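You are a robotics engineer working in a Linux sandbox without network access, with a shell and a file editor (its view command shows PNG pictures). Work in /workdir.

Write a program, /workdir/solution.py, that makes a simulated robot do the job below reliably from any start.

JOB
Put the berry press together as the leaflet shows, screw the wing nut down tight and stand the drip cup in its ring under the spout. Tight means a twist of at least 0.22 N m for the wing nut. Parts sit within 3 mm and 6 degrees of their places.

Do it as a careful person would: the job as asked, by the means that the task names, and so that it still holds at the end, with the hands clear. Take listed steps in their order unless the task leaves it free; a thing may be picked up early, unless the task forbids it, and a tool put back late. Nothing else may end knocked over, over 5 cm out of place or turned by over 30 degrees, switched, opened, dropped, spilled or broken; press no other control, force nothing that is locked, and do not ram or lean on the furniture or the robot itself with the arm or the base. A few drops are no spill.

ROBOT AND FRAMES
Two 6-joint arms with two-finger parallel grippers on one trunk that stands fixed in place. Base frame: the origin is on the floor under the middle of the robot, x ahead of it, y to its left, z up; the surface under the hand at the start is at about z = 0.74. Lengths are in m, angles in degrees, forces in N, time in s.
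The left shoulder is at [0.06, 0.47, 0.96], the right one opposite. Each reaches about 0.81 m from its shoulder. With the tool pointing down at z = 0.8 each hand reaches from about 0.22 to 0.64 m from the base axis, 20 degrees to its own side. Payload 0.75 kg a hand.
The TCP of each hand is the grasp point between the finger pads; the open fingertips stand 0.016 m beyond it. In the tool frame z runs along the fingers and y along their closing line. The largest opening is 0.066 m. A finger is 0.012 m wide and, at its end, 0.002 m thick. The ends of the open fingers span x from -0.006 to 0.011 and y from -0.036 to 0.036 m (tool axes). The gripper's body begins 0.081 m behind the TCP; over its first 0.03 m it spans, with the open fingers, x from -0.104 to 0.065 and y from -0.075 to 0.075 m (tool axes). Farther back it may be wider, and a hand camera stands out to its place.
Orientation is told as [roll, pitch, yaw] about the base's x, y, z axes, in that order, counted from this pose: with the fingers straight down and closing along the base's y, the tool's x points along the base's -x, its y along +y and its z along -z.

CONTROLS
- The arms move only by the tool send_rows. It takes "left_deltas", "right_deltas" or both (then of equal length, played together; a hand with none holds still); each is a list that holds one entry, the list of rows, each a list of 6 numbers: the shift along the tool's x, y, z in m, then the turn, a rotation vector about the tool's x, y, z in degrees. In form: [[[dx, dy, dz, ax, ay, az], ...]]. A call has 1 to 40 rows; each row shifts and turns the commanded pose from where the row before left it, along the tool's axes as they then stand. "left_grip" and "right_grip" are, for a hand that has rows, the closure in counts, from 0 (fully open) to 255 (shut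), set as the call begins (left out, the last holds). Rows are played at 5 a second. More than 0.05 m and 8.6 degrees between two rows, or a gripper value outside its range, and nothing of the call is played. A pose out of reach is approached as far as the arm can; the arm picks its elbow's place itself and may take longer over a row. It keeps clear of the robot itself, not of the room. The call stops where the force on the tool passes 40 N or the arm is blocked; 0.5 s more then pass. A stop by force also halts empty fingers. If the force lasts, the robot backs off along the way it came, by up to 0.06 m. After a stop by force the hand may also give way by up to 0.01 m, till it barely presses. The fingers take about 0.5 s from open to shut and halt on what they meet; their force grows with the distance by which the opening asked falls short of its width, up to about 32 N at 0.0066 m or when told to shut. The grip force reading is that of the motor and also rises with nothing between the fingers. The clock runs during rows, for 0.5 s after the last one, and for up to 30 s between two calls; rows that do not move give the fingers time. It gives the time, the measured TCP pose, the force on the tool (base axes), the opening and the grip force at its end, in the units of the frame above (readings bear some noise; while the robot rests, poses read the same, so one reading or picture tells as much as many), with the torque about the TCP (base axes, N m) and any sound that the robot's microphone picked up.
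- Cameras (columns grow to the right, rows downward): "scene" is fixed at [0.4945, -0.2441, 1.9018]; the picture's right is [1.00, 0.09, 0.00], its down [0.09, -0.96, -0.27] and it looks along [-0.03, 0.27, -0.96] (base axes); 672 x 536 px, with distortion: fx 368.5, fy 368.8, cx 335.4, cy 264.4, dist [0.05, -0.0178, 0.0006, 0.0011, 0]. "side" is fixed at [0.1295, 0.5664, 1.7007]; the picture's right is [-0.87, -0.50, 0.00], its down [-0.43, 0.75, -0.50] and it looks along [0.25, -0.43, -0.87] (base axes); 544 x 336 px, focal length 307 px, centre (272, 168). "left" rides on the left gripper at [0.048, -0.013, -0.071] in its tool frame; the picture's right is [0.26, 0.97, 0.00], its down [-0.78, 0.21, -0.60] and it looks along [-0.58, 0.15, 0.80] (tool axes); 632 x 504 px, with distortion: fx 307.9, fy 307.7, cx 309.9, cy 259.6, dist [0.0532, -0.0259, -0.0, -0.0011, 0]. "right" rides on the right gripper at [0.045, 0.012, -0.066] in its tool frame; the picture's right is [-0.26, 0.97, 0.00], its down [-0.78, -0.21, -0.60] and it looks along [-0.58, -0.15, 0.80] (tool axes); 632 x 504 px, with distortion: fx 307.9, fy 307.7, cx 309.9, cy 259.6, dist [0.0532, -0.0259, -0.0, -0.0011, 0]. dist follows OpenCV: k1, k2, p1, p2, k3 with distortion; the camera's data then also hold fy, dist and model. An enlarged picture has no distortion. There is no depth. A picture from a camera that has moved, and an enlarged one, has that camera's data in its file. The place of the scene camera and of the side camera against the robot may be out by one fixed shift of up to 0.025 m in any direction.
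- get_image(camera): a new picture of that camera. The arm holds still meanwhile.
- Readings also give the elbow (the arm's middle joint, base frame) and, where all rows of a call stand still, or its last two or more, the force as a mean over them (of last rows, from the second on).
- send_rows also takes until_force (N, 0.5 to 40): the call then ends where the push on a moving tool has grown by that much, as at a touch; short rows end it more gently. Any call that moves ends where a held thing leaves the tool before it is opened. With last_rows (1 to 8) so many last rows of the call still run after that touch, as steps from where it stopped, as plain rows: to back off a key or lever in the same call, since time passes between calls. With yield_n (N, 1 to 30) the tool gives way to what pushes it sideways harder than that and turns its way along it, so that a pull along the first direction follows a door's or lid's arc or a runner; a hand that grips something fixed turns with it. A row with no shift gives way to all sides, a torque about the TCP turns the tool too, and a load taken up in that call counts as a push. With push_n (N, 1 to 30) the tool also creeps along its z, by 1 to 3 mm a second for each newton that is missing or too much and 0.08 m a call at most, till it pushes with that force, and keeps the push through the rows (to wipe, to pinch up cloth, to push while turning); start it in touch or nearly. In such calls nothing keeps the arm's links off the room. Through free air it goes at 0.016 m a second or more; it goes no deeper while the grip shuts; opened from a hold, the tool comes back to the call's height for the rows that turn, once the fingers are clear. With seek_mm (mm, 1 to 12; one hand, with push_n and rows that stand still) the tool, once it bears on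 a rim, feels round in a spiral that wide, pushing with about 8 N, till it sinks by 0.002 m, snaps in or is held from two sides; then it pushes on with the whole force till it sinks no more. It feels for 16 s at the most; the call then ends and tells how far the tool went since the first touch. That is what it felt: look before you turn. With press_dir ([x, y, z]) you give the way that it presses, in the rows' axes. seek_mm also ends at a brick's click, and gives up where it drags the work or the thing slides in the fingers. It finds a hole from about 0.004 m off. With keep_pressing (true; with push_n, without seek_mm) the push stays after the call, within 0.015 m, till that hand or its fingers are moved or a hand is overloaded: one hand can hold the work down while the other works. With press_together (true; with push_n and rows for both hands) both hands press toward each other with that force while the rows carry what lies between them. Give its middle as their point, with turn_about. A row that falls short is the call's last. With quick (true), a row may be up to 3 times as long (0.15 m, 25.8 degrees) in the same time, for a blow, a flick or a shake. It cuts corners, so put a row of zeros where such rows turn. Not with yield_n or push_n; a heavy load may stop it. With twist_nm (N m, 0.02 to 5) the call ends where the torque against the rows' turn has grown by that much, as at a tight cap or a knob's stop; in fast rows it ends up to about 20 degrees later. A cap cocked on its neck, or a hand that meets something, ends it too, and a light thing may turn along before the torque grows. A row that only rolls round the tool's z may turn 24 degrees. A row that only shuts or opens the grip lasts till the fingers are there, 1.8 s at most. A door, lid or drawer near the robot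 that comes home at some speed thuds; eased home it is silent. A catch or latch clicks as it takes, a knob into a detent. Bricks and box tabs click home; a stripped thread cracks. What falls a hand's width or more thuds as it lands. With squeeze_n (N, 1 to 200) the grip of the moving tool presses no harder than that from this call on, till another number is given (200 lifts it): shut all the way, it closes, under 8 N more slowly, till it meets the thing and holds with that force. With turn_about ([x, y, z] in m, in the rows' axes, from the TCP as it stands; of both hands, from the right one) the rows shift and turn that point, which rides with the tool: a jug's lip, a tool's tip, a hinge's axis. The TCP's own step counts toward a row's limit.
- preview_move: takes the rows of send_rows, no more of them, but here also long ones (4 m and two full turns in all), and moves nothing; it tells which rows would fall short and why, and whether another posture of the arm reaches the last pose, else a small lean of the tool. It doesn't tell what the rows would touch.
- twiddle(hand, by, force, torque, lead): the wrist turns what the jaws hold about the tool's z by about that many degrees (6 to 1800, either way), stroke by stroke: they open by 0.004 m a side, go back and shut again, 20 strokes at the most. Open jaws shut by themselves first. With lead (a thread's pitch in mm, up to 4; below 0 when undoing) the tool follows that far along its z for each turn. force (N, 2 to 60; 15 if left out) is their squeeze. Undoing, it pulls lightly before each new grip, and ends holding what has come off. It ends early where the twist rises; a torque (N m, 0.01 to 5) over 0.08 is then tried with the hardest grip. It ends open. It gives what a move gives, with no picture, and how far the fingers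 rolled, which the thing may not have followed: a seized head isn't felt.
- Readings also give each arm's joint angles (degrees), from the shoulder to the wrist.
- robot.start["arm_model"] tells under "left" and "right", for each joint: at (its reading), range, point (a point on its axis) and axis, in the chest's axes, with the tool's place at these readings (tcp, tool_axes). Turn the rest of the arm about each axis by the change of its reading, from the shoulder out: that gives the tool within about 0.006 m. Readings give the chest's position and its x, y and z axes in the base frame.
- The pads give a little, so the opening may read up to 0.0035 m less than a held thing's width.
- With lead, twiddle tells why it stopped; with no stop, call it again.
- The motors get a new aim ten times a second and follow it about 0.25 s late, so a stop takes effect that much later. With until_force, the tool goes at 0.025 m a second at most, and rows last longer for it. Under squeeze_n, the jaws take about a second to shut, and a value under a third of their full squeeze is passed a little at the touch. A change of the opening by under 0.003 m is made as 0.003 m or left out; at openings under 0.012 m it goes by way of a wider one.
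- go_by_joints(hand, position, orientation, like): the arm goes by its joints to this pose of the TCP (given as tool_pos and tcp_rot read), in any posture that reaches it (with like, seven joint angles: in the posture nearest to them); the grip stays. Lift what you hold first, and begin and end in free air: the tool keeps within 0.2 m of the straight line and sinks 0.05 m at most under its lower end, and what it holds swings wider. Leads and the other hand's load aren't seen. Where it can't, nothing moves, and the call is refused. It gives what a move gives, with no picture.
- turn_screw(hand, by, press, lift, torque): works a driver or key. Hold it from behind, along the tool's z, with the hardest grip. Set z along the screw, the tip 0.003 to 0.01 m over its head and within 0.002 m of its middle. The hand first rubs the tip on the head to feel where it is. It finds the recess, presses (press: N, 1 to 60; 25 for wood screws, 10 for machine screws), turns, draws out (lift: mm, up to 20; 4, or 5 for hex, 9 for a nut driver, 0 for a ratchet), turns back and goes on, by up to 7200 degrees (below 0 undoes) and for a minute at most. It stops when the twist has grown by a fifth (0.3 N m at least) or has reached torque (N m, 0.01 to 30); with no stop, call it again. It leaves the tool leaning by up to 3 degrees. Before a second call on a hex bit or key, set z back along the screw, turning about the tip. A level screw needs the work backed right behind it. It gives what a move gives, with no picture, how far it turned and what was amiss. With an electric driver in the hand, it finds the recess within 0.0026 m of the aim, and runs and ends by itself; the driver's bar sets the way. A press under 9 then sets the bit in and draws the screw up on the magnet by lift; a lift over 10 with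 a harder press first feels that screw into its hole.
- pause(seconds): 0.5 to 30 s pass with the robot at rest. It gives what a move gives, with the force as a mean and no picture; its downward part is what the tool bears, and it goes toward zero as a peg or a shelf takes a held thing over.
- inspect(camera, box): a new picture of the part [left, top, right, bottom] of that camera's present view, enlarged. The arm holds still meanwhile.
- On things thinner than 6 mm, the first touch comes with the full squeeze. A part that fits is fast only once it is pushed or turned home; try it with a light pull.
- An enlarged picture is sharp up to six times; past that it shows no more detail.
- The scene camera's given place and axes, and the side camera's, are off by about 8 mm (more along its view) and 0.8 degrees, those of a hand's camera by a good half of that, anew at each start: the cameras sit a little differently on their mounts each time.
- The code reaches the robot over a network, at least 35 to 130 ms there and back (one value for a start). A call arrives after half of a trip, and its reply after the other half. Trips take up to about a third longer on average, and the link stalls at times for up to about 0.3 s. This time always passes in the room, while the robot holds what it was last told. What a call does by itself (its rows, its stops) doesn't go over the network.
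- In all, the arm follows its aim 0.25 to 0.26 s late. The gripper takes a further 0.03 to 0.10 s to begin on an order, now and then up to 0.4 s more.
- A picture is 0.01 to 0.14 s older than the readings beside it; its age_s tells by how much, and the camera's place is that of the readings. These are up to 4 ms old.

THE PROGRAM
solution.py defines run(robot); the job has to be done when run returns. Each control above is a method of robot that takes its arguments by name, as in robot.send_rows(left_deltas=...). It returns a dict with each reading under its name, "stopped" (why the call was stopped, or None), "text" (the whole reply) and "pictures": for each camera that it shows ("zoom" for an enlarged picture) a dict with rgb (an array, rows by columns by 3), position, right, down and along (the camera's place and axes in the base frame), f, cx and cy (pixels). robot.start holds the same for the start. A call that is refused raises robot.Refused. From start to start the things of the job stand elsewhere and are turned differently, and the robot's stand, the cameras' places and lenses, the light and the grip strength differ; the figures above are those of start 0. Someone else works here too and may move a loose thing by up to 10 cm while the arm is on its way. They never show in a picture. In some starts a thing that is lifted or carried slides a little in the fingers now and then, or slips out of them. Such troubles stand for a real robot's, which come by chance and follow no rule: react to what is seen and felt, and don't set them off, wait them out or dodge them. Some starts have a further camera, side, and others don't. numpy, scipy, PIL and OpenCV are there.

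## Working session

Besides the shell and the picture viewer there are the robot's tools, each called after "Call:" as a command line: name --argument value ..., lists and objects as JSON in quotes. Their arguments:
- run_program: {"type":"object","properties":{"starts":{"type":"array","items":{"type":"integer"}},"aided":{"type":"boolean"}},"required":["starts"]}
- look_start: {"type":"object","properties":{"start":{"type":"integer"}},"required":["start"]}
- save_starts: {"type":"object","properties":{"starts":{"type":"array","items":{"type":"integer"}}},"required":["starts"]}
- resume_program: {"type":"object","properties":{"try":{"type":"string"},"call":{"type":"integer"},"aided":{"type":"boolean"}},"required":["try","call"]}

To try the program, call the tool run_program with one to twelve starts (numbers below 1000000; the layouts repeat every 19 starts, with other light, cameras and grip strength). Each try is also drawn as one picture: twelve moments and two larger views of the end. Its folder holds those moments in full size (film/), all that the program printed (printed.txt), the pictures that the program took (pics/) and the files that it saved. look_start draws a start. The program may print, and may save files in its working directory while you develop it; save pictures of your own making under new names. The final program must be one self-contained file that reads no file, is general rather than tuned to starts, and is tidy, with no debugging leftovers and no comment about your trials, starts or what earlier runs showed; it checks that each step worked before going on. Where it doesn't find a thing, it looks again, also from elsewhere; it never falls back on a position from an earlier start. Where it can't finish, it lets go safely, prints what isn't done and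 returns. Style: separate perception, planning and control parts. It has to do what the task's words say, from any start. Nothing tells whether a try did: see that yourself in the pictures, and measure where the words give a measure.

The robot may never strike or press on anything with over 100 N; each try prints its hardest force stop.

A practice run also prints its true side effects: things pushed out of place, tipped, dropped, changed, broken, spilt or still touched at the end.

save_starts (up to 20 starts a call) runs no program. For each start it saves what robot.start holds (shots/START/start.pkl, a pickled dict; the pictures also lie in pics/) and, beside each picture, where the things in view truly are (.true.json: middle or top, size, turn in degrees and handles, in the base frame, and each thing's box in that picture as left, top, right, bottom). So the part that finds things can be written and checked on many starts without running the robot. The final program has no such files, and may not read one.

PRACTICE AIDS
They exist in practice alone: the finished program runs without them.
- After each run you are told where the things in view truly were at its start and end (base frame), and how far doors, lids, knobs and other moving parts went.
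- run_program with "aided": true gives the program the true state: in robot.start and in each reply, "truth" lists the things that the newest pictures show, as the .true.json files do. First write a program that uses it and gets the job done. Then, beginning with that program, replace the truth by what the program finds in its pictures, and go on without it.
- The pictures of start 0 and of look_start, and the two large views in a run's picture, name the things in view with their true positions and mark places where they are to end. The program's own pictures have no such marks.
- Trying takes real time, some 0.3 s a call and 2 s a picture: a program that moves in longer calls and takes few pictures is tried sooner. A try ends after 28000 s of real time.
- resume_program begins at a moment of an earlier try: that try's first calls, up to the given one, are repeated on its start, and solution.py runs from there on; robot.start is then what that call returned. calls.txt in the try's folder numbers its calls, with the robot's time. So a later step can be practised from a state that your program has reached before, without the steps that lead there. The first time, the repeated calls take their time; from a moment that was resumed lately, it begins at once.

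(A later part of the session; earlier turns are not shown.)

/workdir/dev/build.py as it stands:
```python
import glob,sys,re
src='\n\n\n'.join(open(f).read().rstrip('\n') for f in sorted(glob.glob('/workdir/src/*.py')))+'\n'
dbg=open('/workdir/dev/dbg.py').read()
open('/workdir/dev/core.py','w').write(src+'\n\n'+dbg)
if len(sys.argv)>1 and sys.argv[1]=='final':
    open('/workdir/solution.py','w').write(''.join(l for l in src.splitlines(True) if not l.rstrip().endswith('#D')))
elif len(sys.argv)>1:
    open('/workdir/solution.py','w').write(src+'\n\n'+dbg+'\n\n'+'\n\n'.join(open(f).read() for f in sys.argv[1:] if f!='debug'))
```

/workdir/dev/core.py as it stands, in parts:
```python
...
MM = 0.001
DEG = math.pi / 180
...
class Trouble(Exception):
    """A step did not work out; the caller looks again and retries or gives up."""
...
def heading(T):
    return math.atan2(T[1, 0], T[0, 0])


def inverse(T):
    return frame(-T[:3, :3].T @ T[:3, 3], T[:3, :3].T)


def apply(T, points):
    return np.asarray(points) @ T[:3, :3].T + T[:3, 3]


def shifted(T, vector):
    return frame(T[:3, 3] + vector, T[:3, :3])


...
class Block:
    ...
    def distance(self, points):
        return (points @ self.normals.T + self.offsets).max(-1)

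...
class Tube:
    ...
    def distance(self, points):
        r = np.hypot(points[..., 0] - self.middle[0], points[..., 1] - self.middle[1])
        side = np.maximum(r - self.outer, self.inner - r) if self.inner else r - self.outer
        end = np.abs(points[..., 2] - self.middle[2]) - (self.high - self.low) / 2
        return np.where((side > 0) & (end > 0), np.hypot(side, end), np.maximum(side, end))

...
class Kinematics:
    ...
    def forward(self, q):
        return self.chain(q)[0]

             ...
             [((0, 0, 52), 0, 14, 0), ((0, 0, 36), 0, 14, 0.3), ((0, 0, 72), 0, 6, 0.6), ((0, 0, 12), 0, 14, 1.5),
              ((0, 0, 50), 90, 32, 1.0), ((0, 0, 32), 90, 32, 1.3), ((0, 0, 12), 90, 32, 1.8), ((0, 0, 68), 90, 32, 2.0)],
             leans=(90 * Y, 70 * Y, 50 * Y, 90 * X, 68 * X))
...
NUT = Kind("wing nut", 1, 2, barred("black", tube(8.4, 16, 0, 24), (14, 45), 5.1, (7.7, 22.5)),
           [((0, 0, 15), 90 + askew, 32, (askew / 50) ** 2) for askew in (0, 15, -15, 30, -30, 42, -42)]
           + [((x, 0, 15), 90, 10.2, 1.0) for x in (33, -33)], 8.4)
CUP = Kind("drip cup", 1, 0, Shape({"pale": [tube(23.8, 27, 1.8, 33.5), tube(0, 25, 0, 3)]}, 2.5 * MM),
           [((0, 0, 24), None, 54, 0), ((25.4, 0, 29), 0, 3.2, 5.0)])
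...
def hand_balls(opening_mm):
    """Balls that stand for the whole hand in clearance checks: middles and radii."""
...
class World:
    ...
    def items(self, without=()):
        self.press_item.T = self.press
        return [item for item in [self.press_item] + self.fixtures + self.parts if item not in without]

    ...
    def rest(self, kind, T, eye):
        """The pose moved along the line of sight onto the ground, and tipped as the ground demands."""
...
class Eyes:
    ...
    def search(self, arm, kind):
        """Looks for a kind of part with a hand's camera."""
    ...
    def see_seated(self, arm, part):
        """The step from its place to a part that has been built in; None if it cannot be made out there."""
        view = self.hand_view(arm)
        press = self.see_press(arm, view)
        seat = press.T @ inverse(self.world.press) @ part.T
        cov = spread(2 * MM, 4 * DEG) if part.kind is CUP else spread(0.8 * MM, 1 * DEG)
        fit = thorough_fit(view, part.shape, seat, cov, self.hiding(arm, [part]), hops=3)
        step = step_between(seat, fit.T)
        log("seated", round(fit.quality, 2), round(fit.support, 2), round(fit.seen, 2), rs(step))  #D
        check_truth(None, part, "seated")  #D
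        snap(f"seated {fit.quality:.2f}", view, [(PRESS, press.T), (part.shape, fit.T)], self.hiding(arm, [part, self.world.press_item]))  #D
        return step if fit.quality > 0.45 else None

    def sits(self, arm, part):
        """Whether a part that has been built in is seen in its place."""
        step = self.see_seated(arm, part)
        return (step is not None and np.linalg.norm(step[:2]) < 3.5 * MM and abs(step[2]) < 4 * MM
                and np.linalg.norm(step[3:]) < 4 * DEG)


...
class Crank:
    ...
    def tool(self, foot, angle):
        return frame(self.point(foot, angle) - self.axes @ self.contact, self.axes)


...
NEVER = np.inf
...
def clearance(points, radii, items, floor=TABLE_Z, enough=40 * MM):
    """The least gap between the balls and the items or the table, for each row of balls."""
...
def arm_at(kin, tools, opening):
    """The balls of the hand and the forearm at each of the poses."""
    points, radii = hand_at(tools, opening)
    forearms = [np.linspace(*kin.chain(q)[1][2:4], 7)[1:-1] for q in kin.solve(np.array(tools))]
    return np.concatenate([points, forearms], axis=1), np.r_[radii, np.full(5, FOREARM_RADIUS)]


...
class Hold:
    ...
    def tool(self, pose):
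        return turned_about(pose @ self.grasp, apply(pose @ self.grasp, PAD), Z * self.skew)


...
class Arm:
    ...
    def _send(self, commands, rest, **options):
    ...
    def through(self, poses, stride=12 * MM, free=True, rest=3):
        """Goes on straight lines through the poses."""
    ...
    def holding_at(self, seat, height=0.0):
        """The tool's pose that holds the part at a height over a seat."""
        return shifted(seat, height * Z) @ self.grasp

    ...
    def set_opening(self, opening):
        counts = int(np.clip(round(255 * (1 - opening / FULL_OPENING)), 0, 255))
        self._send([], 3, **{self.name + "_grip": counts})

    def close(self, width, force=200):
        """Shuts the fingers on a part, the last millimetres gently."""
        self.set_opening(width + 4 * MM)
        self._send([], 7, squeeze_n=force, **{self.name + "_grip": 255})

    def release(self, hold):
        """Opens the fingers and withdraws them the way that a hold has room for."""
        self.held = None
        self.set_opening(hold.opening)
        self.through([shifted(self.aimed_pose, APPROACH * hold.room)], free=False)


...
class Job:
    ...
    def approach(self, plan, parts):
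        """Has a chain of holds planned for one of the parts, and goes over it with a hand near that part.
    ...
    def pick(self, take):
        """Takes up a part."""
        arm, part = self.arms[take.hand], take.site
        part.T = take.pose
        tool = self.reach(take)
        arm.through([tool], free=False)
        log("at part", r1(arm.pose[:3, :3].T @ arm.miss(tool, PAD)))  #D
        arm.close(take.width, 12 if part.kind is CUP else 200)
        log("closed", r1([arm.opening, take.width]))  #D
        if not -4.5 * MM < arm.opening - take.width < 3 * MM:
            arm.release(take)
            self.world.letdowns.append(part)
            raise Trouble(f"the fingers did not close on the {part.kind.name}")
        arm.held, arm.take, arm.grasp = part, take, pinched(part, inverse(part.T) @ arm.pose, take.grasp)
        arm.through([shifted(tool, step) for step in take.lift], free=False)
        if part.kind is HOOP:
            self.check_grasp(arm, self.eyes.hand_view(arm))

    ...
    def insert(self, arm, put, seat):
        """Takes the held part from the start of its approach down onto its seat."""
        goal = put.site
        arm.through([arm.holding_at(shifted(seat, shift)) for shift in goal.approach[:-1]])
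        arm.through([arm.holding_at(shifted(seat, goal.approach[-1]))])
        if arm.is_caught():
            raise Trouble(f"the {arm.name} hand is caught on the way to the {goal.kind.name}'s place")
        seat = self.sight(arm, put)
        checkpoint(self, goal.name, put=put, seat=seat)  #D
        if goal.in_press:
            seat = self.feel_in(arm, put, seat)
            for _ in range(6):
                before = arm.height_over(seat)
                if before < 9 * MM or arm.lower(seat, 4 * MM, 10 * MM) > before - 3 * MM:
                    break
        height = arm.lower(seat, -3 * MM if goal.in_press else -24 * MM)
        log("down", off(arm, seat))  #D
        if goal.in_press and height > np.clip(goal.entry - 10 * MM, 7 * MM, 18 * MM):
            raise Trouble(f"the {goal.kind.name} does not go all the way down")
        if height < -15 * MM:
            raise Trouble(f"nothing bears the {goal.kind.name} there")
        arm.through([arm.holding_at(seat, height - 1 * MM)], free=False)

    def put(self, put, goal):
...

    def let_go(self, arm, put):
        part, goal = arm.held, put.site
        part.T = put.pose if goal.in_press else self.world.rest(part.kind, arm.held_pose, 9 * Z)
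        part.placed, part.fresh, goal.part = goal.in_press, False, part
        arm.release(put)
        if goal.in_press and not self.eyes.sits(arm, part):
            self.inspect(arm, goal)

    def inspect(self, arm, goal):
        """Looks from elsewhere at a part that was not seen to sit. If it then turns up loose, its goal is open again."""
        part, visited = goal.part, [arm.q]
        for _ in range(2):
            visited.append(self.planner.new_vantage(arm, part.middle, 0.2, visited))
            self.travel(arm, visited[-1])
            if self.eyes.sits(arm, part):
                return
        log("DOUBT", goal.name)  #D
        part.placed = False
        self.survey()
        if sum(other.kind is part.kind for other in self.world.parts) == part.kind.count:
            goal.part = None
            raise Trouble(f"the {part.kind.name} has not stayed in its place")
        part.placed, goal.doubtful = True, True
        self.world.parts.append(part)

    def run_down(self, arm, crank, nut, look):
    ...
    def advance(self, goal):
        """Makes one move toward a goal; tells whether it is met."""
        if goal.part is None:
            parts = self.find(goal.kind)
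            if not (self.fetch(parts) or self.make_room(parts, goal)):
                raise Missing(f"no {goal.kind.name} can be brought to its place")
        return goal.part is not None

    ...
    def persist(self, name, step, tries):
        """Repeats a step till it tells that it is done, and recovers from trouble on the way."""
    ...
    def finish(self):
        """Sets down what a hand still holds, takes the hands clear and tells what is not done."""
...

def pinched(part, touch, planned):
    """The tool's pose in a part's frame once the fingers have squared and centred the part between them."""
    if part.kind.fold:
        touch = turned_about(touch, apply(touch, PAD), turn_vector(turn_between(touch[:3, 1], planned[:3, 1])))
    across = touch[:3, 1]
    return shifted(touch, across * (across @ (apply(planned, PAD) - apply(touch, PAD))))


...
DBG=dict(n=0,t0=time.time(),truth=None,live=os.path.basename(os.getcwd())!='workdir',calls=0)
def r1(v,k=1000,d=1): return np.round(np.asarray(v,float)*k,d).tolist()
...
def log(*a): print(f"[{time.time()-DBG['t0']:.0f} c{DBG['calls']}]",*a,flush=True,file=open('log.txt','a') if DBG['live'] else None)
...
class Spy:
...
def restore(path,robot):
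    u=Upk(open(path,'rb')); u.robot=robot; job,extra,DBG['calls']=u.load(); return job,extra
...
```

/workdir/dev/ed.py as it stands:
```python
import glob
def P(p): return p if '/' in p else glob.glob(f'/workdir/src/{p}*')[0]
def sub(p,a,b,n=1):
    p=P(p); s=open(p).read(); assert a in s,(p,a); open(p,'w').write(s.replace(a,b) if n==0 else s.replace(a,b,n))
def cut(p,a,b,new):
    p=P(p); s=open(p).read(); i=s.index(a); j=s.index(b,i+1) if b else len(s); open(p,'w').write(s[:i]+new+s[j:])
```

Call:
resume_program --try "043_start51" --call 731 --aided true

```text
start 51: the program ran to its end; ended at 1592 s after 91 calls; force stops 1, the hardest at 40 N; side effects: bp nut is still touched; picture: runs/044_start51/film.png
truly, at the start (base frame, m): sieve disc middle [0.363, -0.149, 0.759], turned 78.0 degrees; basket stave middle [0.397, 0.255, 0.779], turned 173.0 degrees; basket stave middle [0.508, 0.539, 0.787], turned 53.0 degrees; basket stave middle [0.442, 0.57, 0.779], turned -80.0 degrees; basket stave middle [0.288, 0.167, 0.779], turned -8.0 degrees; basket stave middle [0.591, 0.243, 0.779], turned -78.0 degrees; basket stave middle [0.493, 0.241, 0.76], turned -90.0 degrees; basket stave middle [0.664, 0.291, 0.779], turned -95.0 degrees; basket stave middle [0.431, 0.516, 0.787], turned 107.0 degrees; steel hoop middle [0.578, 0.418, 0.763], turned 94.0 degrees; press plate middle [0.465, -0.427, 0.77], turned -160.0 degrees; spacer block middle [0.651, 0.141, 0.745], turned -44.0 degrees; spacer block middle [0.664, -0.343, 0.75], turned 77.0 degrees; thrust washer middle [0.493, -0.298, 0.76], turned -91.0 degrees; drip cup middle [0.386, -0.248, 0.765], turned 61.0 degrees; wing nut middle [0.697, -0.184, 0.752], turned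 163.0 degrees
truly, at the end (base frame, m): sieve disc middle [0.437, 0.12, 0.825], turned 0.0 degrees; basket stave middle [0.438, 0.065, 0.853], turned -90.0 degrees; basket stave middle [0.438, 0.175, 0.853], turned 90.0 degrees; basket stave middle [0.399, 0.159, 0.853], turned -45.0 degrees; basket stave middle [0.477, 0.081, 0.853], turned -45.0 degrees; basket stave middle [0.493, 0.12, 0.853], turned 180.0 degrees; basket stave middle [0.477, 0.159, 0.853], turned -135.0 degrees; basket stave middle [0.383, 0.12, 0.853], turned 180.0 degrees; basket stave middle [0.399, 0.081, 0.853], turned -135.0 degrees; steel hoop middle [0.437, 0.119, 0.881], turned 90.0 degrees; press plate middle [0.438, 0.12, 0.866], turned 81.0 degrees; spacer block middle [0.438, 0.12, 0.901], turned -3.0 degrees; spacer block middle [0.438, 0.12, 0.912], turned 150.0 degrees; thrust washer middle [0.438, 0.12, 0.922], turned 44.0 degrees; drip cup middle [0.441, -0.014, 0.777], turned -58.0 degrees; wing nut middle [0.438, 0.12, 0.938], turned -171.0 degrees
EXC
```

```bash
cd /workdir; cut -c1-260 runs/044_start51/log.txt | grep -v "lower \["
```

```text
[720 c731] === offset 0 0
[722 c734] over [-0.9, -0.1, 5.1]
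[730 c738] down [-0.2, -0.1, -0.8]
[732 c739] eased [-0.2, -0.1, -0.9]
[733 c740] T held {'name': 'drip cup', 'centre': [0.437, -0.015, 0.775], 'size': [0.054, 0.053, 0.034], 'yaw': -57.0, 'tilt': 0, 'foot_top_z': [0.758, 0.792]}
[736 c743] press 0.63 0.25 [-0.1, 1.6, 0.7]mm [0.0, 0.3, -0.1]deg [0.16, 0.09, 0.28]
[736 c743] seated 0.91 0.92 0.81 [-1.1, -1.6, 0.6]mm [-0.4, 0.3, 0.0]deg
[736 c743]   TRUE seated est-true [-4.5, -2.3, 1.1] tilt 0.0 0 dyaw 
[736 c743] T free {'name': 'drip cup', 'centre': [0.437, -0.015, 0.775], 'size': [0.054, 0.053, 0.034], 'yaw': -57.0, 'tilt': 0, 'foot_top_z': [0.758, 0.792]}
[745 c750] held 0.66 0.68 [0.4, 0.3, -0.4]mm [-0.3, -1.5, 0.1]deg [0.12, 0.11, 0.09]
[745 c750] press 0.59 0.19 [-0.3, 1.2, 0.7]mm [-0.3, 0.7, -0.1]deg [0.2, 0.07, 0.16]
[745 c750] === offset 0 0
[748 c753] over [0.7, -0.1, 5.9]
[756 c757] down [-0.6, -0.4, -0.8]
[758 c758] eased [-0.8, -0.4, -1.0]
[758 c759] T held {'name': 'drip cup', 'centre': [0.437, -0.015, 0.775], 'size': [0.054, 0.053, 0.034], 'yaw': -56.0, 'tilt': 0, 'foot_top_z': [0.758, 0.792]}
[761 c762] press 0.64 0.25 [0.2, 1.6, 0.6]mm [0.0, 0.2, -0.2]deg [0.16, 0.09, 0.27]
[761 c762] seated 0.92 0.92 0.8 [-1.1, -1.5, 0.5]mm [-0.3, 0.4, 0.0]deg
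[761 c762]   TRUE seated est-true [-4.5, -2.3, 1.1] tilt 0.0 0 dyaw 
[761 c762] T free {'name': 'drip cup', 'centre': [0.437, -0.015, 0.775], 'size': [0.054, 0.053, 0.034], 'yaw': -56.0, 'tilt': 0, 'foot_top_z': [0.758, 0.792]}
[769 c769] held 0.79 0.77 [2.8, -0.1, -1.4]mm [0.5, -3.6, -0.0]deg [0.1, 0.09, 0.07]
[769 c769] press 0.53 0.17 [0.1, 1.3, 1.9]mm [0.3, 0.3, -0.1]deg [0.22, 0.08, 0.18]
[769 c769] === offset 3 0
[772 c772] over [0.8, 0.6, 2.7]
[779 c776] down [2.2, 1.0, -0.3]
[780 c777] eased [2.2, 0.4, 3.5]
[781 c778] T held {'name': 'drip cup', 'centre': [0.44, -0.014, 0.779], 'size': [0.054, 0.053, 0.034], 'yaw': -56.0, 'tilt': 0, 'foot_top_z': [0.762, 0.796]}
[783 c781] press 0.56 0.24 [0.6, 1.5, 1.3]mm [-0.0, 0.1, -0.3]deg [0.17, 0.11, 0.27]
[783 c781] seated 0.93 0.89 0.88 [2.1, 0.9, -0.9]mm [1.5, -0.4, 0.0]deg
[783 c781]   TRUE seated est-true [-7.5, -3.3, 1.1] tilt 0.0 0 dyaw 
[783 c781] T free {'name': 'drip cup', 'centre': [0.44, -0.014, 0.775], 'size': [0.054, 0.053, 0.034], 'yaw': -56.0, 'tilt': 0, 'foot_top_z': [0.758, 0.792]}
[794 c788] held 0.74 0.73 [2.1, 0.2, -0.6]mm [-0.2, 0.8, 0.1]deg [0.12, 0.07, 0.07]
[794 c788] press 0.56 0.15 [0.2, 1.6, 1.6]mm [0.1, 0.5, -0.1]deg [0.21, 0.07, 0.19]
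[794 c788] === offset -3 0
[797 c791] over [-0.9, 1.6, 9.5]
[808 c795] down [-1.8, -0.4, 0.3]
[810 c796] eased [-2.1, -1.6, 2.0]
[811 c797] T held {'name': 'drip cup', 'centre': [0.436, -0.015, 0.777], 'size': [0.054, 0.053, 0.034], 'yaw': -57.0, 'tilt': 3, 'foot_top_z': [0.757, 0.796]}
[813 c800] press 0.61 0.24 [0.6, 1.5, 0.2]mm [-0.5, 0.3, -0.2]deg [0.16, 0.1, 0.25]
[814 c800] seated 0.89 0.89 0.86 [-1.4, -0.7, 0.0]mm [0.4, 0.0, 0.0]deg
[814 c800]   TRUE seated est-true [-4.5, -3.3, 1.1] tilt 0.0 0 dyaw 
[814 c800] T free {'name': 'drip cup', 'centre': [0.437, -0.014, 0.775], 'size': [0.054, 0.053, 0.034], 'yaw': -57.0, 'tilt': 0, 'foot_top_z': [0.758, 0.792]}
[827 c807] held 0.76 0.77 [0.3, 0.0, 1.0]mm [0.2, -2.6, 0.0]deg [0.11, 0.1, 0.07]
[827 c807] press 0.55 0.18 [0.2, 1.7, 1.2]mm [-0.1, 0.5, -0.2]deg [0.21, 0.08, 0.19]
[827 c807] === offset 0 3
[836 c810] over [4.1, -0.6, 3.0]
[849 c814] down [4.9, -0.0, 2.7]
[852 c815] eased [5.4, 0.3, 6.8]
[853 c816] T held {'name': 'drip cup', 'centre': [0.443, -0.014, 0.782], 'size': [0.054, 0.053, 0.034], 'yaw': -59.0, 'tilt': 2, 'foot_top_z': [0.764, 0.801]}
[860 c819] press 0.6 0.23 [1.1, 1.8, 0.2]mm [-0.4, 0.2, -0.3]deg [0.15, 0.09, 0.23]
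[860 c819] seated 0.94 0.89 0.89 [4.5, 0.4, 1.5]mm [0.9, -4.6, 0.0]deg
[860 c819]   TRUE seated est-true [-8.5, -3.3, -0.9] tilt 0.0 4 dyaw 
[860 c819] T free {'name': 'drip cup', 'centre': [0.441, -0.014, 0.777], 'size': [0.054, 0.053, 0.034], 'yaw': -58.0, 'tilt': 4, 'foot_top_z': [0.757, 0.797]}
[863 c820]   miss right [7.6, 1.7, 18.2] [0.4, 1.3, 0.9, 0.1, -0.4, 4.1] [1.4, -0.8, 0.7, -0.3, -0.4, -0.8] [51.0, 63.0, 33.0, 1.0, 81.0, -28.0]
[867 c822] STOP time_s: 1591.7
left_tool_pos: [0.2355, 0.6036, 1.3025]
left_tcp_rot: [-1.5, -35.1, 38.2]
left_contact_force: [0.5, -0.1, 0.4]
left_mean force: [-0.4, -0.54, 0.07]
left_wrist_torque: [0.0, -0.01, 0.01]
left_width: 0.0
left_gripper_force: 19.8
left_joint angles: [-39.0, -30.5, 0.0, 74.1, 2.0, 101.4, -0.3]
left_elbow: [-0.018, 0.4069, 1.2491]
right_tool_pos: [0.4502, 0.0061, 0.8152]
right_tcp_rot: [-
[867 c822] Traceback (most recent call last):
  File "solution.py", line 2878, in run
    arm.through([shifted(tool,6*MM*put.room)]); arm.through([tool],free=False); arm.close(put.width,12); arm.held=cup; cup.placed=False
                                                                                ~~~~~~~~~^^^^^^^^^^^^^^
  File "solution.py", line 2284, in close
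    self.set_opening(width + 4 * MM)
    ~~~~~~~~~~~~~~~~^^^^^^^^^^^^^^^^
  File "solution.py", line 2280, in set_opening
    self._send([], 3, **{self.name + "_grip": counts})
    ~~~~~~~~~~^^^^^^^^^^^^^^^^^^^^^^^^^^^^^^^^^^^^^^^^
  File "solution.py", line 2145, in _send
    raise Trouble(f"the {self.name} arm stopped: {reply['stopped'] or 'out of reach'}")
<run_path>.Trouble: the right arm stopped: stopped in row 1 (right hand): the force on the tool passed its limit at 40 N (the readings are from after the stop); the commanded pose is now the measured one
```

```bash
cd /workdir; export OMP_NUM_THREADS=1; grep -A22 "STOP" runs/044_start51/log.txt | tail -5 | cut -c1-200; tail -3 runs/044_start51/calls.txt; ls runs/044_start51 runs/044_start51/film; cat > /tmp/a.py <<'E'
import sys; sys.path.insert(0,'/workdir/dev')
from det import *
class R: pass
job,ex=restore('/workdir/runs/043_start51/ck0731_drip_cup.pkl',R())
put,seat=ex['put'],ex['seat']; arm=job.arms[put.hand]
nut=[p for p in job.world.parts if p.kind is NUT][0]
T=arm.holding_at(seat); print(np.round(T,3), 'nut heading',heading(nut.T)/DEG, r1(nut.middle))
pts=apply(inverse(T),apply(nut.T,NUT.points)); print('nut in tool',r1(pts.min(0)),r1(pts.max(0)))
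print(r1(clearance(*arm_at(arm.kin,[T],54*MM),[nut])), r1(arm.q,1/DEG))
print(r1(pts[np.argsort(-pts[:,0])[:12]]))
for it in job.world.items([arm.held]):
    g=clearance(*arm_at(arm.kin,[T],54*MM),[it],-NEVER)[0]
    if g<.039: print(it.kind.name if it.kind else 'fix',r1([g]))
E
python3 /tmp/a.py
```

```text
    ~~~~~~~~~~~~~~~~^^^^^^^^^^^^^^^^
  File "solution.py", line 2280, in set_opening
    self._send([], 3, **{self.name + "_grip": counts})
    ~~~~~~~~~~^^^^^^^^^^^^^^^^^^^^^^^^^^^^^^^^^^^^^^^^
  File "solution.py", line 2145, in _send
820 1589.5 s send_rows
821 1590.9 s send_rows
822 1591.7 s send_rows
runs/044_start51:
calls.txt
film
film.png
log.txt
pics
printed.txt
s001.jpg
s002.jpg
s003.jpg
s004.jpg
s005.jpg
s006.jpg
s007.jpg
s008.jpg
s009.jpg
solution.py

runs/044_start51/film:
00_0s.png
01_70s.png
02_127s.png
03_184s.png
04_262s.png
05_362s.png
06_580s.png
07_802s.png
08_1047s.png
09_1225s.png
10_1433s.png
11_1592s.png
[[-0.265 -0.963  0.042  0.433]
 [-0.952  0.268  0.148 -0.012]
 [-0.153 -0.001 -0.988  0.792]
 [ 0.     0.     0.     1.   ]] nut heading 4.394408090667855 [432.8, 116.3, 938.6]
nut in tool [-165.9, -9.4, -139.7] [-124.2, 78.9, -111.9]
[9.3] [49.6, 53.1, 54.6, 4.0, 63.4, -26.3]
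[[-124.2, 75.5, -124.7], [-124.7, 75.4, -128.3], [-125.6, 75.3, -135.7], [-126.0, 70.6, -124.4], [-126.1, 75.2, -139.4], [-127.3, 35.7, -115.9], [-127.4, 36.3, -115.9], [-127.8, 70.4, -139.1], [-128.2, 29.6, -115.7], [-128.8, 41.8, -115.8], [-129.0, 77.2, -124.1], [-129.2, 27.5, -115.5]]
fix [10.8]
press plate [19.9]
spacer block [0.9]
spacer block [6.6]
thrust washer [6.1]
wing nut [9.3]
hoop [9.0]
stave [8.2]
stave [27.9]
stave [6.8]
stave [16.8]
```

View /workdir/runs/044_start51/film.png

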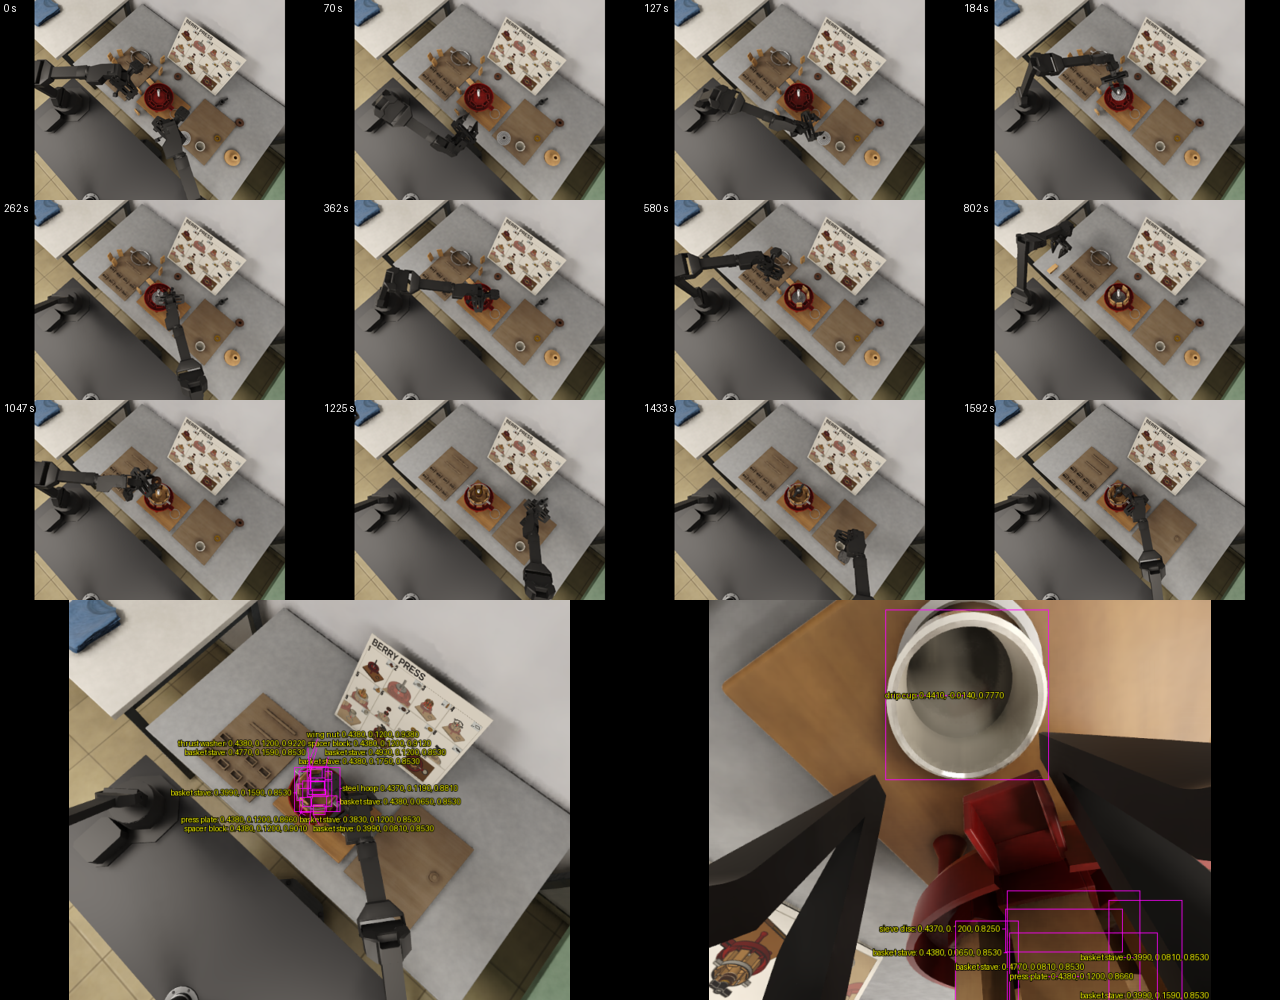

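```bash
cd /workdir; export OMP_NUM_THREADS=1; ls runs/044_start51/pics | tail -5; grep -n "c820\|c822" runs/044_start51/log.txt | cut -c1-300; cat > /tmp/a.py <<'E'
import sys; sys.path.insert(0,'/workdir/dev')
from det import *
class R: pass
job,ex=restore('/workdir/runs/043_start51/ck0731_drip_cup.pkl',R())
put,seat=ex['put'],ex['seat']; arm=job.arms[put.hand]
nut=[p for p in job.world.parts if p.kind is NUT][0]
print('offsets',r1(arm.offsets,1/DEG))
mid,rad=hand_balls(66)
for name,T in (('planned',put.tool(put.pose)),('actual',arm.holding_at(seat)),('c820',arm.kin.forward(np.array([51.0, 63.0, 33.0, 1.0, 81.0, -28.0])*DEG))):
    print(name,r1(T[:3,3]),r1(T[:3,2],1,2))
    for it in job.world.items([arm.held]):
        d=it.distance(apply(T,mid))-rad; k=d.argmin()
        if d[k]<.012: print('  ',it.kind.name if it.kind else 'fix',r1([d[k]]),r1(mid[k]))
E
python3 /tmp/a.py
```

```text
864_right.png
873_right.json
873_right.png
876_right.json
876_right.png
74:[863 c820]   miss right [7.6, 1.7, 18.2] [0.4, 1.3, 0.9, 0.1, -0.4, 4.1] [1.4, -0.8, 0.7, -0.3, -0.4, -0.8] [51.0, 63.0, 33.0, 1.0, 81.0, -28.0]
75:[867 c822] STOP time_s: 1591.7
87:[867 c822] Traceback (most recent call last):
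offsets [-0.2, -0.8, 1.1, 0.8, 0.8, -2.3]
planned [433.0, -15.4, 792.8] [0.05, 0.17, -0.98]
   spacer block [7.1] [-98.0, 12.0, -122.0]
   thrust washer [12.0] [-98.0, 12.0, -122.0]
   hoop [10.4] [-58.0, 12.0, -122.0]
   stave [8.7] [-78.0, 12.0, -122.0]
actual [433.4, -12.2, 792.1] [0.04, 0.15, -0.99]
   spacer block [0.9] [-98.0, 12.0, -122.0]
   spacer block [6.6] [-98.0, 12.0, -122.0]
   thrust washer [6.1] [-98.0, 12.0, -122.0]
   wing nut [9.3] [-98.0, 12.0, -122.0]
   hoop [9.0] [-58.0, 12.0, -122.0]
   stave [8.2] [-78.0, -12.0, -122.0]
   stave [6.8] [-78.0, 12.0, -122.0]
c820 [436.9, 0.9, 812.4] [0.02, 0.05, -1.0]
   fix [-10.0] [-98.0, 12.0, -122.0]
   spacer block [-4.4] [-98.0, 12.0, -122.0]
   spacer block [6.6] [-98.0, 12.0, -122.0]
   thrust washer [-11.1] [-98.0, 12.0, -122.0]
   wing nut [-17.1] [-98.0, 12.0, -122.0]
   hoop [-1.5] [-11.0, 22.0, -88.0]
```

View /workdir/runs/044_start51/film/11_1592s.png

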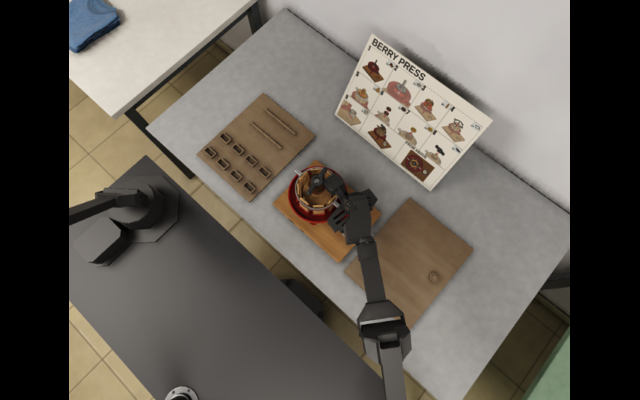

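```bash
cd /workdir; export OMP_NUM_THREADS=1; cat > /tmp/e.py <<'E'
import sys; sys.path.insert(0,'dev')
from ed import *
sub('60','''        arm.through([arm.holding_at(seat, height - 1 * MM)], free=False)
''','''        if goal.kind is not CUP or not goal.in_press:
            arm.through([arm.holding_at(seat, height - 1 * MM)], free=False)
''')
cut('60','    def let_go(','    def inspect(','''    def let_go(self, arm, put):
        part, goal = arm.held, put.site
        part.T = put.pose if goal.in_press else self.world.rest(part.kind, arm.held_pose, 9 * Z)
        part.placed, part.fresh, goal.part = goal.in_press, False, part
        arm.release(put)
        if not goal.in_press:
            return
        seat, step = self.eyes.see_seated(arm, part)
        if part.kind is CUP and step is not None and rides(step) and len(self.troubles) < 4:
            self.take_out(arm, put, shifted(seat, step[:3]))
            raise Trouble("the drip cup rides on the edge of its ring")
        if not sits(step):
            self.inspect(arm, goal)

    def take_out(self, arm, put, pose):
        """Grips the part that has just been let go, at the pose where it is seen, and takes it back along its approach."""
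        goal, tool = put.site, arm.holding_at(pose)
        arm.through([shifted(tool, 8 * MM * put.room)])
        arm.through([tool], free=False)
        arm.close(goal.kind, put.width)
        arm.held, goal.part = goal.part, None
        arm.held.placed = False
        arm.through([shifted(tool, shift) for shift in goal.approach[::-1]], free=False)

''')
sub('60','if self.eyes.sits(arm, part):','if sits(self.eyes.see_seated(arm, part)[1]):')
sub('60','arm.close(take.width, 12 if part.kind is CUP else 200)','arm.close(part.kind, take.width)')
sub('50','''    def close(self, width, force=200):
        """Shuts the fingers on a part, the last millimetres gently."""
        self.set_opening(width + 4 * MM)
        self._send([], 7, squeeze_n=force, **{self.name + "_grip": 255})''','''    def close(self, kind, width):
        """Shuts the fingers on a part, the last millimetres gently. The thin cup is held lightly."""
        self.set_opening(width + 4 * MM)
        self._send([], 7, squeeze_n=12 if kind is CUP else 200, **{self.name + "_grip": 255})''')
sub('60','''def pinched(''','''def sits(step):
    """Whether a part that is seen this step from its seat, if it is seen at all, is in its place."""
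    return (step is not None and np.linalg.norm(step[:2]) < 3.5 * MM and abs(step[2]) < 4 * MM
            and np.linalg.norm(step[3:]) < 4 * DEG)


def rides(step):
    """Whether the cup, seen this step from its seat, stands on the edge of its ring."""
    return np.linalg.norm(step[:2]) > 2.6 * MM or np.linalg.norm(step[3:]) > 2 * DEG


def pinched(''')
cut('38','''        return step if fit.quality > 0.45 else None''',None,'''        return seat, step if fit.quality > 0.45 else None
''')
sub('38','''"""The step from its place to a part that has been built in; None if it cannot be made out there."""''','''"""The seat of a built-in part as it appears to this arm, and the step from it to the part if that is seen."""''')
E
python3 /tmp/e.py
cat > dev/e_cup.py <<'E'
import traceback
def run(robot):
    DBG['keep']=False
    job,ex=restore('/workdir/runs/043_start51/ck0731_drip_cup.pkl',Spy(robot)); put,seat=ex['put'],ex['seat']
    arm=job.arms[put.hand]; cup=arm.held; goal=put.site; feel=Job.feel_in; offs=[(6,0),(0,-6),(-6,0)]
    def f(self,arm,put,seat):
        if not offs: return feel(self,arm,put,seat)
        spot=shifted(seat,np.array([*offs.pop(0),0])*MM); log('=== inject')
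        for h in (11,8,6): arm.through([arm.holding_at(spot,h*MM)])
        return spot
    Job.feel_in=f; first=[1]
    def step():
        if first: first.pop(); job.put(put,goal); return True
        return job.advance(goal)
    try:
        job.persist('cup',step,20); job.finish()
    except Exception: log(traceback.format_exc()); print('EXC')
E
python3 dev/build.py dev/e_cup.py
```

```text
(no output)
```

Call:
resume_program --try "043_start51" --call 731 --aided true

```text
start 51: the program ran to its end; ended at 1577 s after 82 calls; force stops 0; side effects: none; picture: runs/045_start51/film.png
truly, at the start (base frame, m): sieve disc middle [0.363, -0.149, 0.759], turned 78.0 degrees; basket stave middle [0.397, 0.255, 0.779], turned 173.0 degrees; basket stave middle [0.508, 0.539, 0.787], turned 53.0 degrees; basket stave middle [0.442, 0.57, 0.779], turned -80.0 degrees; basket stave middle [0.288, 0.167, 0.779], turned -8.0 degrees; basket stave middle [0.591, 0.243, 0.779], turned -78.0 degrees; basket stave middle [0.493, 0.241, 0.76], turned -90.0 degrees; basket stave middle [0.664, 0.291, 0.779], turned -95.0 degrees; basket stave middle [0.431, 0.516, 0.787], turned 107.0 degrees; steel hoop middle [0.578, 0.418, 0.763], turned 94.0 degrees; press plate middle [0.465, -0.427, 0.77], turned -160.0 degrees; spacer block middle [0.651, 0.141, 0.745], turned -44.0 degrees; spacer block middle [0.664, -0.343, 0.75], turned 77.0 degrees; thrust washer middle [0.493, -0.298, 0.76], turned -91.0 degrees; drip cup middle [0.386, -0.248, 0.765], turned 61.0 degrees; wing nut middle [0.697, -0.184, 0.752], turned 163.0 degrees
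truly, at the end (base frame, m): basket stave middle [0.438, 0.065, 0.853], turned -90.0 degrees; basket stave middle [0.438, 0.175, 0.853], turned 90.0 degrees; basket stave middle [0.399, 0.159, 0.853], turned -45.0 degrees; basket stave middle [0.477, 0.081, 0.853], turned -45.0 degrees; basket stave middle [0.493, 0.12, 0.853], turned 180.0 degrees; basket stave middle [0.477, 0.159, 0.853], turned -135.0 degrees; basket stave middle [0.383, 0.12, 0.853], turned 180.0 degrees; basket stave middle [0.399, 0.081, 0.853], turned -135.0 degrees; steel hoop middle [0.437, 0.119, 0.881], turned 90.0 degrees; press plate middle [0.437, 0.12, 0.866], turned 81.0 degrees; spacer block middle [0.438, 0.12, 0.901], turned -3.0 degrees; spacer block middle [0.437, 0.12, 0.912], turned 150.0 degrees; thrust washer middle [0.438, 0.12, 0.922], turned 44.0 degrees; drip cup middle [0.546, -0.259, 0.765], turned -132.0 degrees; wing nut middle [0.438, 0.12, 0.938], turned -175.0 degrees; parts board middle [0.485, -0.212, 0.75], turned -91.0 degrees
cup: the drip cup rides on the edge of its ring
cup: the drip cup rides on the edge of its ring
EXC
```

```bash
cd /workdir; cut -c1-260 runs/045_start51/log.txt | grep -v "lower \["
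```

```text
[3 c734] held 0.71 0.74 [0.1, 0.1, 0.0]mm [0.1, 0.2, 0.0]deg [0.1, 0.09, 0.08]
[3 c734] press 0.66 0.24 [-0.3, 1.8, -0.5]mm [-0.3, 0.5, -0.1]deg [0.17, 0.1, 0.23]
[3 c734] slip [0.0, -1.7, -1.7]mm [0.2, 0.5, 0.0]deg
[7 c737] held 0.72 0.75 [-0.1, -0.0, -0.1]mm [-0.1, -0.2, 0.0]deg [0.09, 0.08, 0.09]
[7 c737] press 0.6 0.21 [-0.2, 1.0, 0.0]mm [-0.6, 0.8, -0.2]deg [0.2, 0.08, 0.16]
[7 c737] === inject
[16 c743] down [-0.7, -0.5, 1.7]mm [-0.2, 0.1, -0.1]deg
[19 c746] press 0.63 0.25 [-0.0, 1.7, 0.2]mm [-0.2, 0.4, -0.1]deg [0.16, 0.09, 0.25]
[19 c746] seated 0.82 0.79 0.87 [6.0, -0.2, 2.1]mm [0.3, -5.3, 0.0]deg
[19 c746]   TRUE seated est-true [-9.5, -3.3, -0.9] tilt 0.0 5 dyaw 
[25 c751] TROUBLE cup the drip cup rides on the edge of its ring
[27 c752] held 0.73 0.77 [4.5, -1.9, 1.6]mm [4.5, -0.2, -0.9]deg [0.1, 0.08, 0.08]
[30 c755] held 0.74 0.76 [-0.0, -0.1, 0.1]mm [0.3, 0.0, -0.0]deg [0.1, 0.08, 0.08]
[30 c755] press 0.61 0.24 [-0.6, 3.1, -0.5]mm [-0.3, 0.6, 0.1]deg [0.17, 0.09, 0.22]
[30 c755] slip [-0.1, 0.1, 0.1]mm [-0.0, -0.3, 0.0]deg
[34 c758] held 0.73 0.77 [-0.0, 0.0, -0.1]mm [-0.3, -0.1, -0.0]deg [0.09, 0.07, 0.09]
[34 c758] press 0.54 0.21 [0.9, 1.8, 0.3]mm [-0.3, 0.5, -0.5]deg [0.16, 0.08, 0.18]
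[34 c758] === inject
[40 c764] down [-2.1, -0.2, 2.9]mm [-0.4, 0.1, -0.1]deg
[42 c767] press 0.69 0.26 [-0.3, 2.2, 0.2]mm [-0.1, 0.4, -0.1]deg [0.16, 0.09, 0.25]
[42 c767] seated 0.86 0.81 0.87 [1.6, -7.0, 2.4]mm [-4.6, -1.1, 0.0]deg
[42 c767]   TRUE seated est-true [-6.5, 1.7, -0.9] tilt 0.0 6 dyaw 
[47 c772] TROUBLE cup the drip cup rides on the edge of its ring
[48 c773] held 0.72 0.77 [2.8, -0.8, -0.1]mm [2.3, 4.7, -0.2]deg [0.09, 0.08, 0.08]
[55 c777] held 0.76 0.78 [0.0, -0.1, -0.1]mm [0.0, -0.1, -0.1]deg [0.09, 0.09, 0.09]
[55 c777] slip [0.1, -0.1, -0.1]mm [0.1, -0.0, -0.0]deg
[59 c780] held 0.75 0.76 [0.4, 0.1, -0.3]mm [-0.1, 0.4, 0.1]deg [0.14, 0.1, 0.1]
[64 c785] down [1.0, -2.2, 1.6]mm [-0.4, -0.3, -0.2]deg
[80 c807] follow 0.79 [-0.1, -0.1, -0.0]mm [0.0, -0.0, 0.0]deg
[82 c807] survey [] 16
[82 c807] ===== at[54,-26]:r 0.3 w54z24 t-9 o66 > drip :r 0.3 w54z24 t-10 o66
[86 c808]   miss right [-4.4, 14.8, -0.7] [-2.3, -0.2, 0.2, 1.5, -0.0, -1.0] [2.5, -0.4, -0.0, -2.3, -0.1, 1.6] [22.0, 41.0, 50.0, -5.0, 94.0, 147.0]
[87 c810] see drip cup 0.96 0.87 [-1.6, 2.5, 2.9]mm [-1.3, 2.6, -0.2]deg
[88 c810] chain at[54,-26]:r 0.6 w54z24 t-12 o66 > drip :r 0.3 w54z24 t-10 o66
[90 c813] see drip cup 0.82 0.87 [1.6, 1.3, 1.0]mm [0.9, -1.6, 0.1]deg
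[90 c813] Traceback (most recent call last):
  File "solution.py", line 2899, in run
    job.persist('cup',step,20); job.finish()
    ~~~~~~~~~~~^^^^^^^^^^^^^^^
  File "solution.py", line 2752, in persist
    if step():
       ~~~~^^
  File "solution.py", line 2897, in step
    return job.advance(goal)
           ~~~~~~~~~~~^^^^^^
  File "solution.py", line 2709, in advance
    if not (self.fetch(parts) or self.make_room(parts, goal)):
            ~~~~~~~~~~^^^^^^^
  File "solution.py", line 2681, in fetch
    return self.carry(parts, self.planner, away) or any(attempt() for attempt in means)
           ~~~~~~~~~~^^^^^^^^^^^^^^^^^^^^^^^^^^^
  File "solution.py", line 2665, in carry
    self.pick(chain[0])
    ~~~~~~~~~^^^^^^^^^^
  File "solution.py", line 2424, in pick
    tool = self.reach(take)
  File "solution.py", line 2397, in reach
    check_truth(self, part, "near")  #D
    ~~~~~~~~~~~^^^^^^^^^^^^^^^^^^^^
  File "solution.py", line 2856, in check_truth
    T=part.T if T is None else T; m=apply(T,part.shape.middle); t=true_of(part.kind,m)
                                                                  ~~~~~~~^^^^^^^^^^^^^
  File "solution.py", line 2853, in true_of
    c=[t for t in DBG['truth'] or [] if NAME[t['name']] is kind]
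                                        ~~~~^^^^^^^^^^^
KeyError: 'parts board'
```

```bash
cd /workdir; export OMP_NUM_THREADS=1; cat > /tmp/e.py <<'E'
import sys; sys.path.insert(0,'dev')
from ed import *
sub('60','shifted(seat, step[:3]))','shifted(seat, step[:3] + np.cross(step[3:], CUP.height * Z)))')
sub('dev/dbg.py',"NAME[t['name']] is kind","NAME.get(t['name']) is kind")
E
python3 /tmp/e.py; python3 dev/build.py; cat dev/pa.sh
cat > /tmp/st.py <<'E'
import glob,re,collections
rows=[]
for d in sorted(glob.glob('/workdir/runs/0*_start*')):
    if int(d.split('/')[-1][:3])<29: continue
    try: L=open(d+'/log.txt').read().split('\n')
    except: continue
    cur=None
    for l in L:
        m=re.search(r'(chain|anew) .*?S\d:(\w) ([\d.]+) w(\d+)z(\d+) t(-?\d+)',l)
        if m and l.count('>')<=1: cur=m.groups()[1:]; n=0
        elif re.search(r'\] chain',l): cur=None
        if cur and re.search(r'\] try \d',l): n+=1
        if cur and re.search(r'\] in \d',l): rows.append((d[-11:],cur,n,'in')); cur=None
        if cur and 'does not go in' in l: rows.append((d[-11:],cur,n,'FAIL')); n=0
g=collections.defaultdict(list)
for d,c,n,r in rows: g[(c[2],c[3],min(abs(int(c[4]))//15,3))].append(n if r=='in' else 99)
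for k in sorted(g): print(k,len(g[k]),sorted(g[k])[::-1][:12],round(sum(min(x,18) for x in g[k])/len(g[k]),1))
for r in rows:
    if r[2]>=7: print(r)
E
python3 /tmp/st.py
```

```text
export OMP_NUM_THREADS=1; cd /workdir; python3 dev/build.py
(timeout ${T:-570} python3 dev/dry.py "list($1)[::2]" $2 > /tmp/p1 2>&1 & timeout ${T:-570} python3 dev/dry.py "list($1)[1::2]" $2 > /tmp/p2 2>&1; wait); cat /tmp/p1 /tmp/p2
('14', '36', 1) 1 [2] 2.0
('14', '47', 2) 1 [10] 10.0
('14', '52', 1) 149 [8, 7, 7, 5, 5, 4, 4, 4, 4, 3, 3, 3] 1.6
('14', '52', 2) 23 [7, 5, 4, 3, 2, 2, 2, 2, 2, 2, 1, 1] 1.9
('14', '52', 3) 3 [1, 1, 1] 1.0
('14', '56', 0) 1 [2] 2.0
('14', '56', 1) 1 [1] 1.0
('14', '56', 2) 1 [1] 1.0
('32', '26', 3) 1 [1] 1.0
('32', '32', 3) 5 [8, 6, 1, 1, 1] 3.4
('32', '33', 3) 1 [2] 2.0
('32', '50', 2) 8 [3, 2, 2, 2, 1, 1, 1, 1] 1.6
('32', '50', 3) 11 [4, 4, 2, 2, 2, 2, 1, 1, 1, 1, 1] 1.9
('32', '68', 3) 2 [99, 99] 18.0
('32', '73', 3) 2 [99, 10] 14.0
('6', '72', 0) 3 [1, 1, 1] 1.0
('6', '72', 1) 1 [7] 7.0
('6', '72', 2) 6 [4, 2, 1, 1, 1, 1] 1.7
('6', '72', 3) 6 [3, 3, 2, 1, 1, 1] 1.8
('029_start23', ('l', '1.4', '14', '52', '15'), 7, 'in')
('029_start23', ('l', '0.1', '14', '52', '22'), 7, 'in')
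('029_start37', ('r', '0.5', '6', '72', '15'), 7, 'in')
('030_start38', ('l', '3.3', '32', '32', '67'), 8, 'in')
('032_start27', ('l', '1.9', '32', '73', '-53'), 18, 'FAIL')
('032_start27', ('l', '1.9', '32', '73', '-53'), 10, 'in')
('032_start29', ('l', '1.9', '14', '52', '15'), 8, 'in')
('034_start30', ('l', '1.0', '14', '47', '38'), 10, 'in')
('034_start34', ('l', '0.5', '14', '52', '30'), 7, 'in')
('043_start46', ('l', '3.5', '32', '68', '-53'), 18, 'FAIL')
('043_start46', ('l', '3.5', '32', '68', '-53'), 18, 'FAIL')
```

```bash
cd /workdir; export OMP_NUM_THREADS=1; T=280 bash dev/pa.sh "range(19)" 4.5 > /tmp/before.txt; cat > /tmp/e.py <<'E'
import sys; sys.path.insert(0,'dev')
from ed import *
sub('20','((0, 0, 12), 90, 32, 1.8), ((0, 0, 68), 90, 32, 2.0)],','((0, 0, 12), 90, 32, 1.8)],')
E
python3 /tmp/e.py; T=280 bash dev/pa.sh "range(19)" 4.5 > /tmp/after.txt; grep -c "" /tmp/before.txt /tmp/after.txt; cut -c1-230 /tmp/before.txt
```

```text
/tmp/before.txt:25
/tmp/after.txt:24
0 ok 10s moves 17
2 ok 15s moves 17
4 ok 15s moves 16 
   spacer DRAG o66 at[61,3]:l 3.2 r4 t-38 by[31.0, 74.0] 7s
6 ok 4s moves 16
8 ok 3s moves 16
10 ok 10s moves 17 
   stave at[50,24]:l 3.3 w32z68 t-7 sk-39 o66 > S4:l 4.7 w32z68 t68 o41 up 5s
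12 ok 5s moves 16
14 ok 10s moves 16 
   spacer DRAG o66 at[62,1]:r 2.8 r4 t-50 by[-0.0, -80.0] 7s
16 ok 12s moves 19 
   spacer at[64,6]:l 1.9 w50z10 t-45 o66 > spot[37,7]:l 1.3 w50z10 t-45 o65 > spot[37,7]:l 0.3 w50z9 t10 o65 > lower:l 0.2 w50z9 t10 o65 2s
18 ok 3s moves 17 
   wing n at[76,-33]:r 2.0 w32z15 t-45 o54 > spot[54,-35]:r 1.5 w32z15 t-45 o47 > spot[54,-35]:r 0.4 w32z15 t25 o47 > wing :r 0.5 w32z15 t25 o47 1s
1 ok 5s moves 16
3 ok 19s moves 17
5 ok 10s moves 21 
   drip c at[63,7]:l 1.6 w54z24 t-35 o66 > spot[27,14]:l 0.8 w54z24 t-35 o66 > spot[27,14]:l 0.3 w54z24 t-5 o66 > drip :l 0.3 w54z24 t-5 o66 1s
7 ok 21s moves 19
9 ok 5s moves 17
11 ok 8s moves 19
13 ok 5s moves 16
15 ok 6s moves 17
17 ok 7s moves 18
```

```bash
diff <(sed -E 's/ [0-9]+s( |$)/ /' /tmp/before.txt) <(sed -E 's/ [0-9]+s( |$)/ /' /tmp/after.txt) | cut -c1-260
```

```text
7,8c7
< 10 ok moves 17 
<    stave at[50,24]:l 3.3 w32z68 t-7 sk-39 o66 > S4:l 4.7 w32z68 t68 o41 up 
---
> 10 ok moves 18
```

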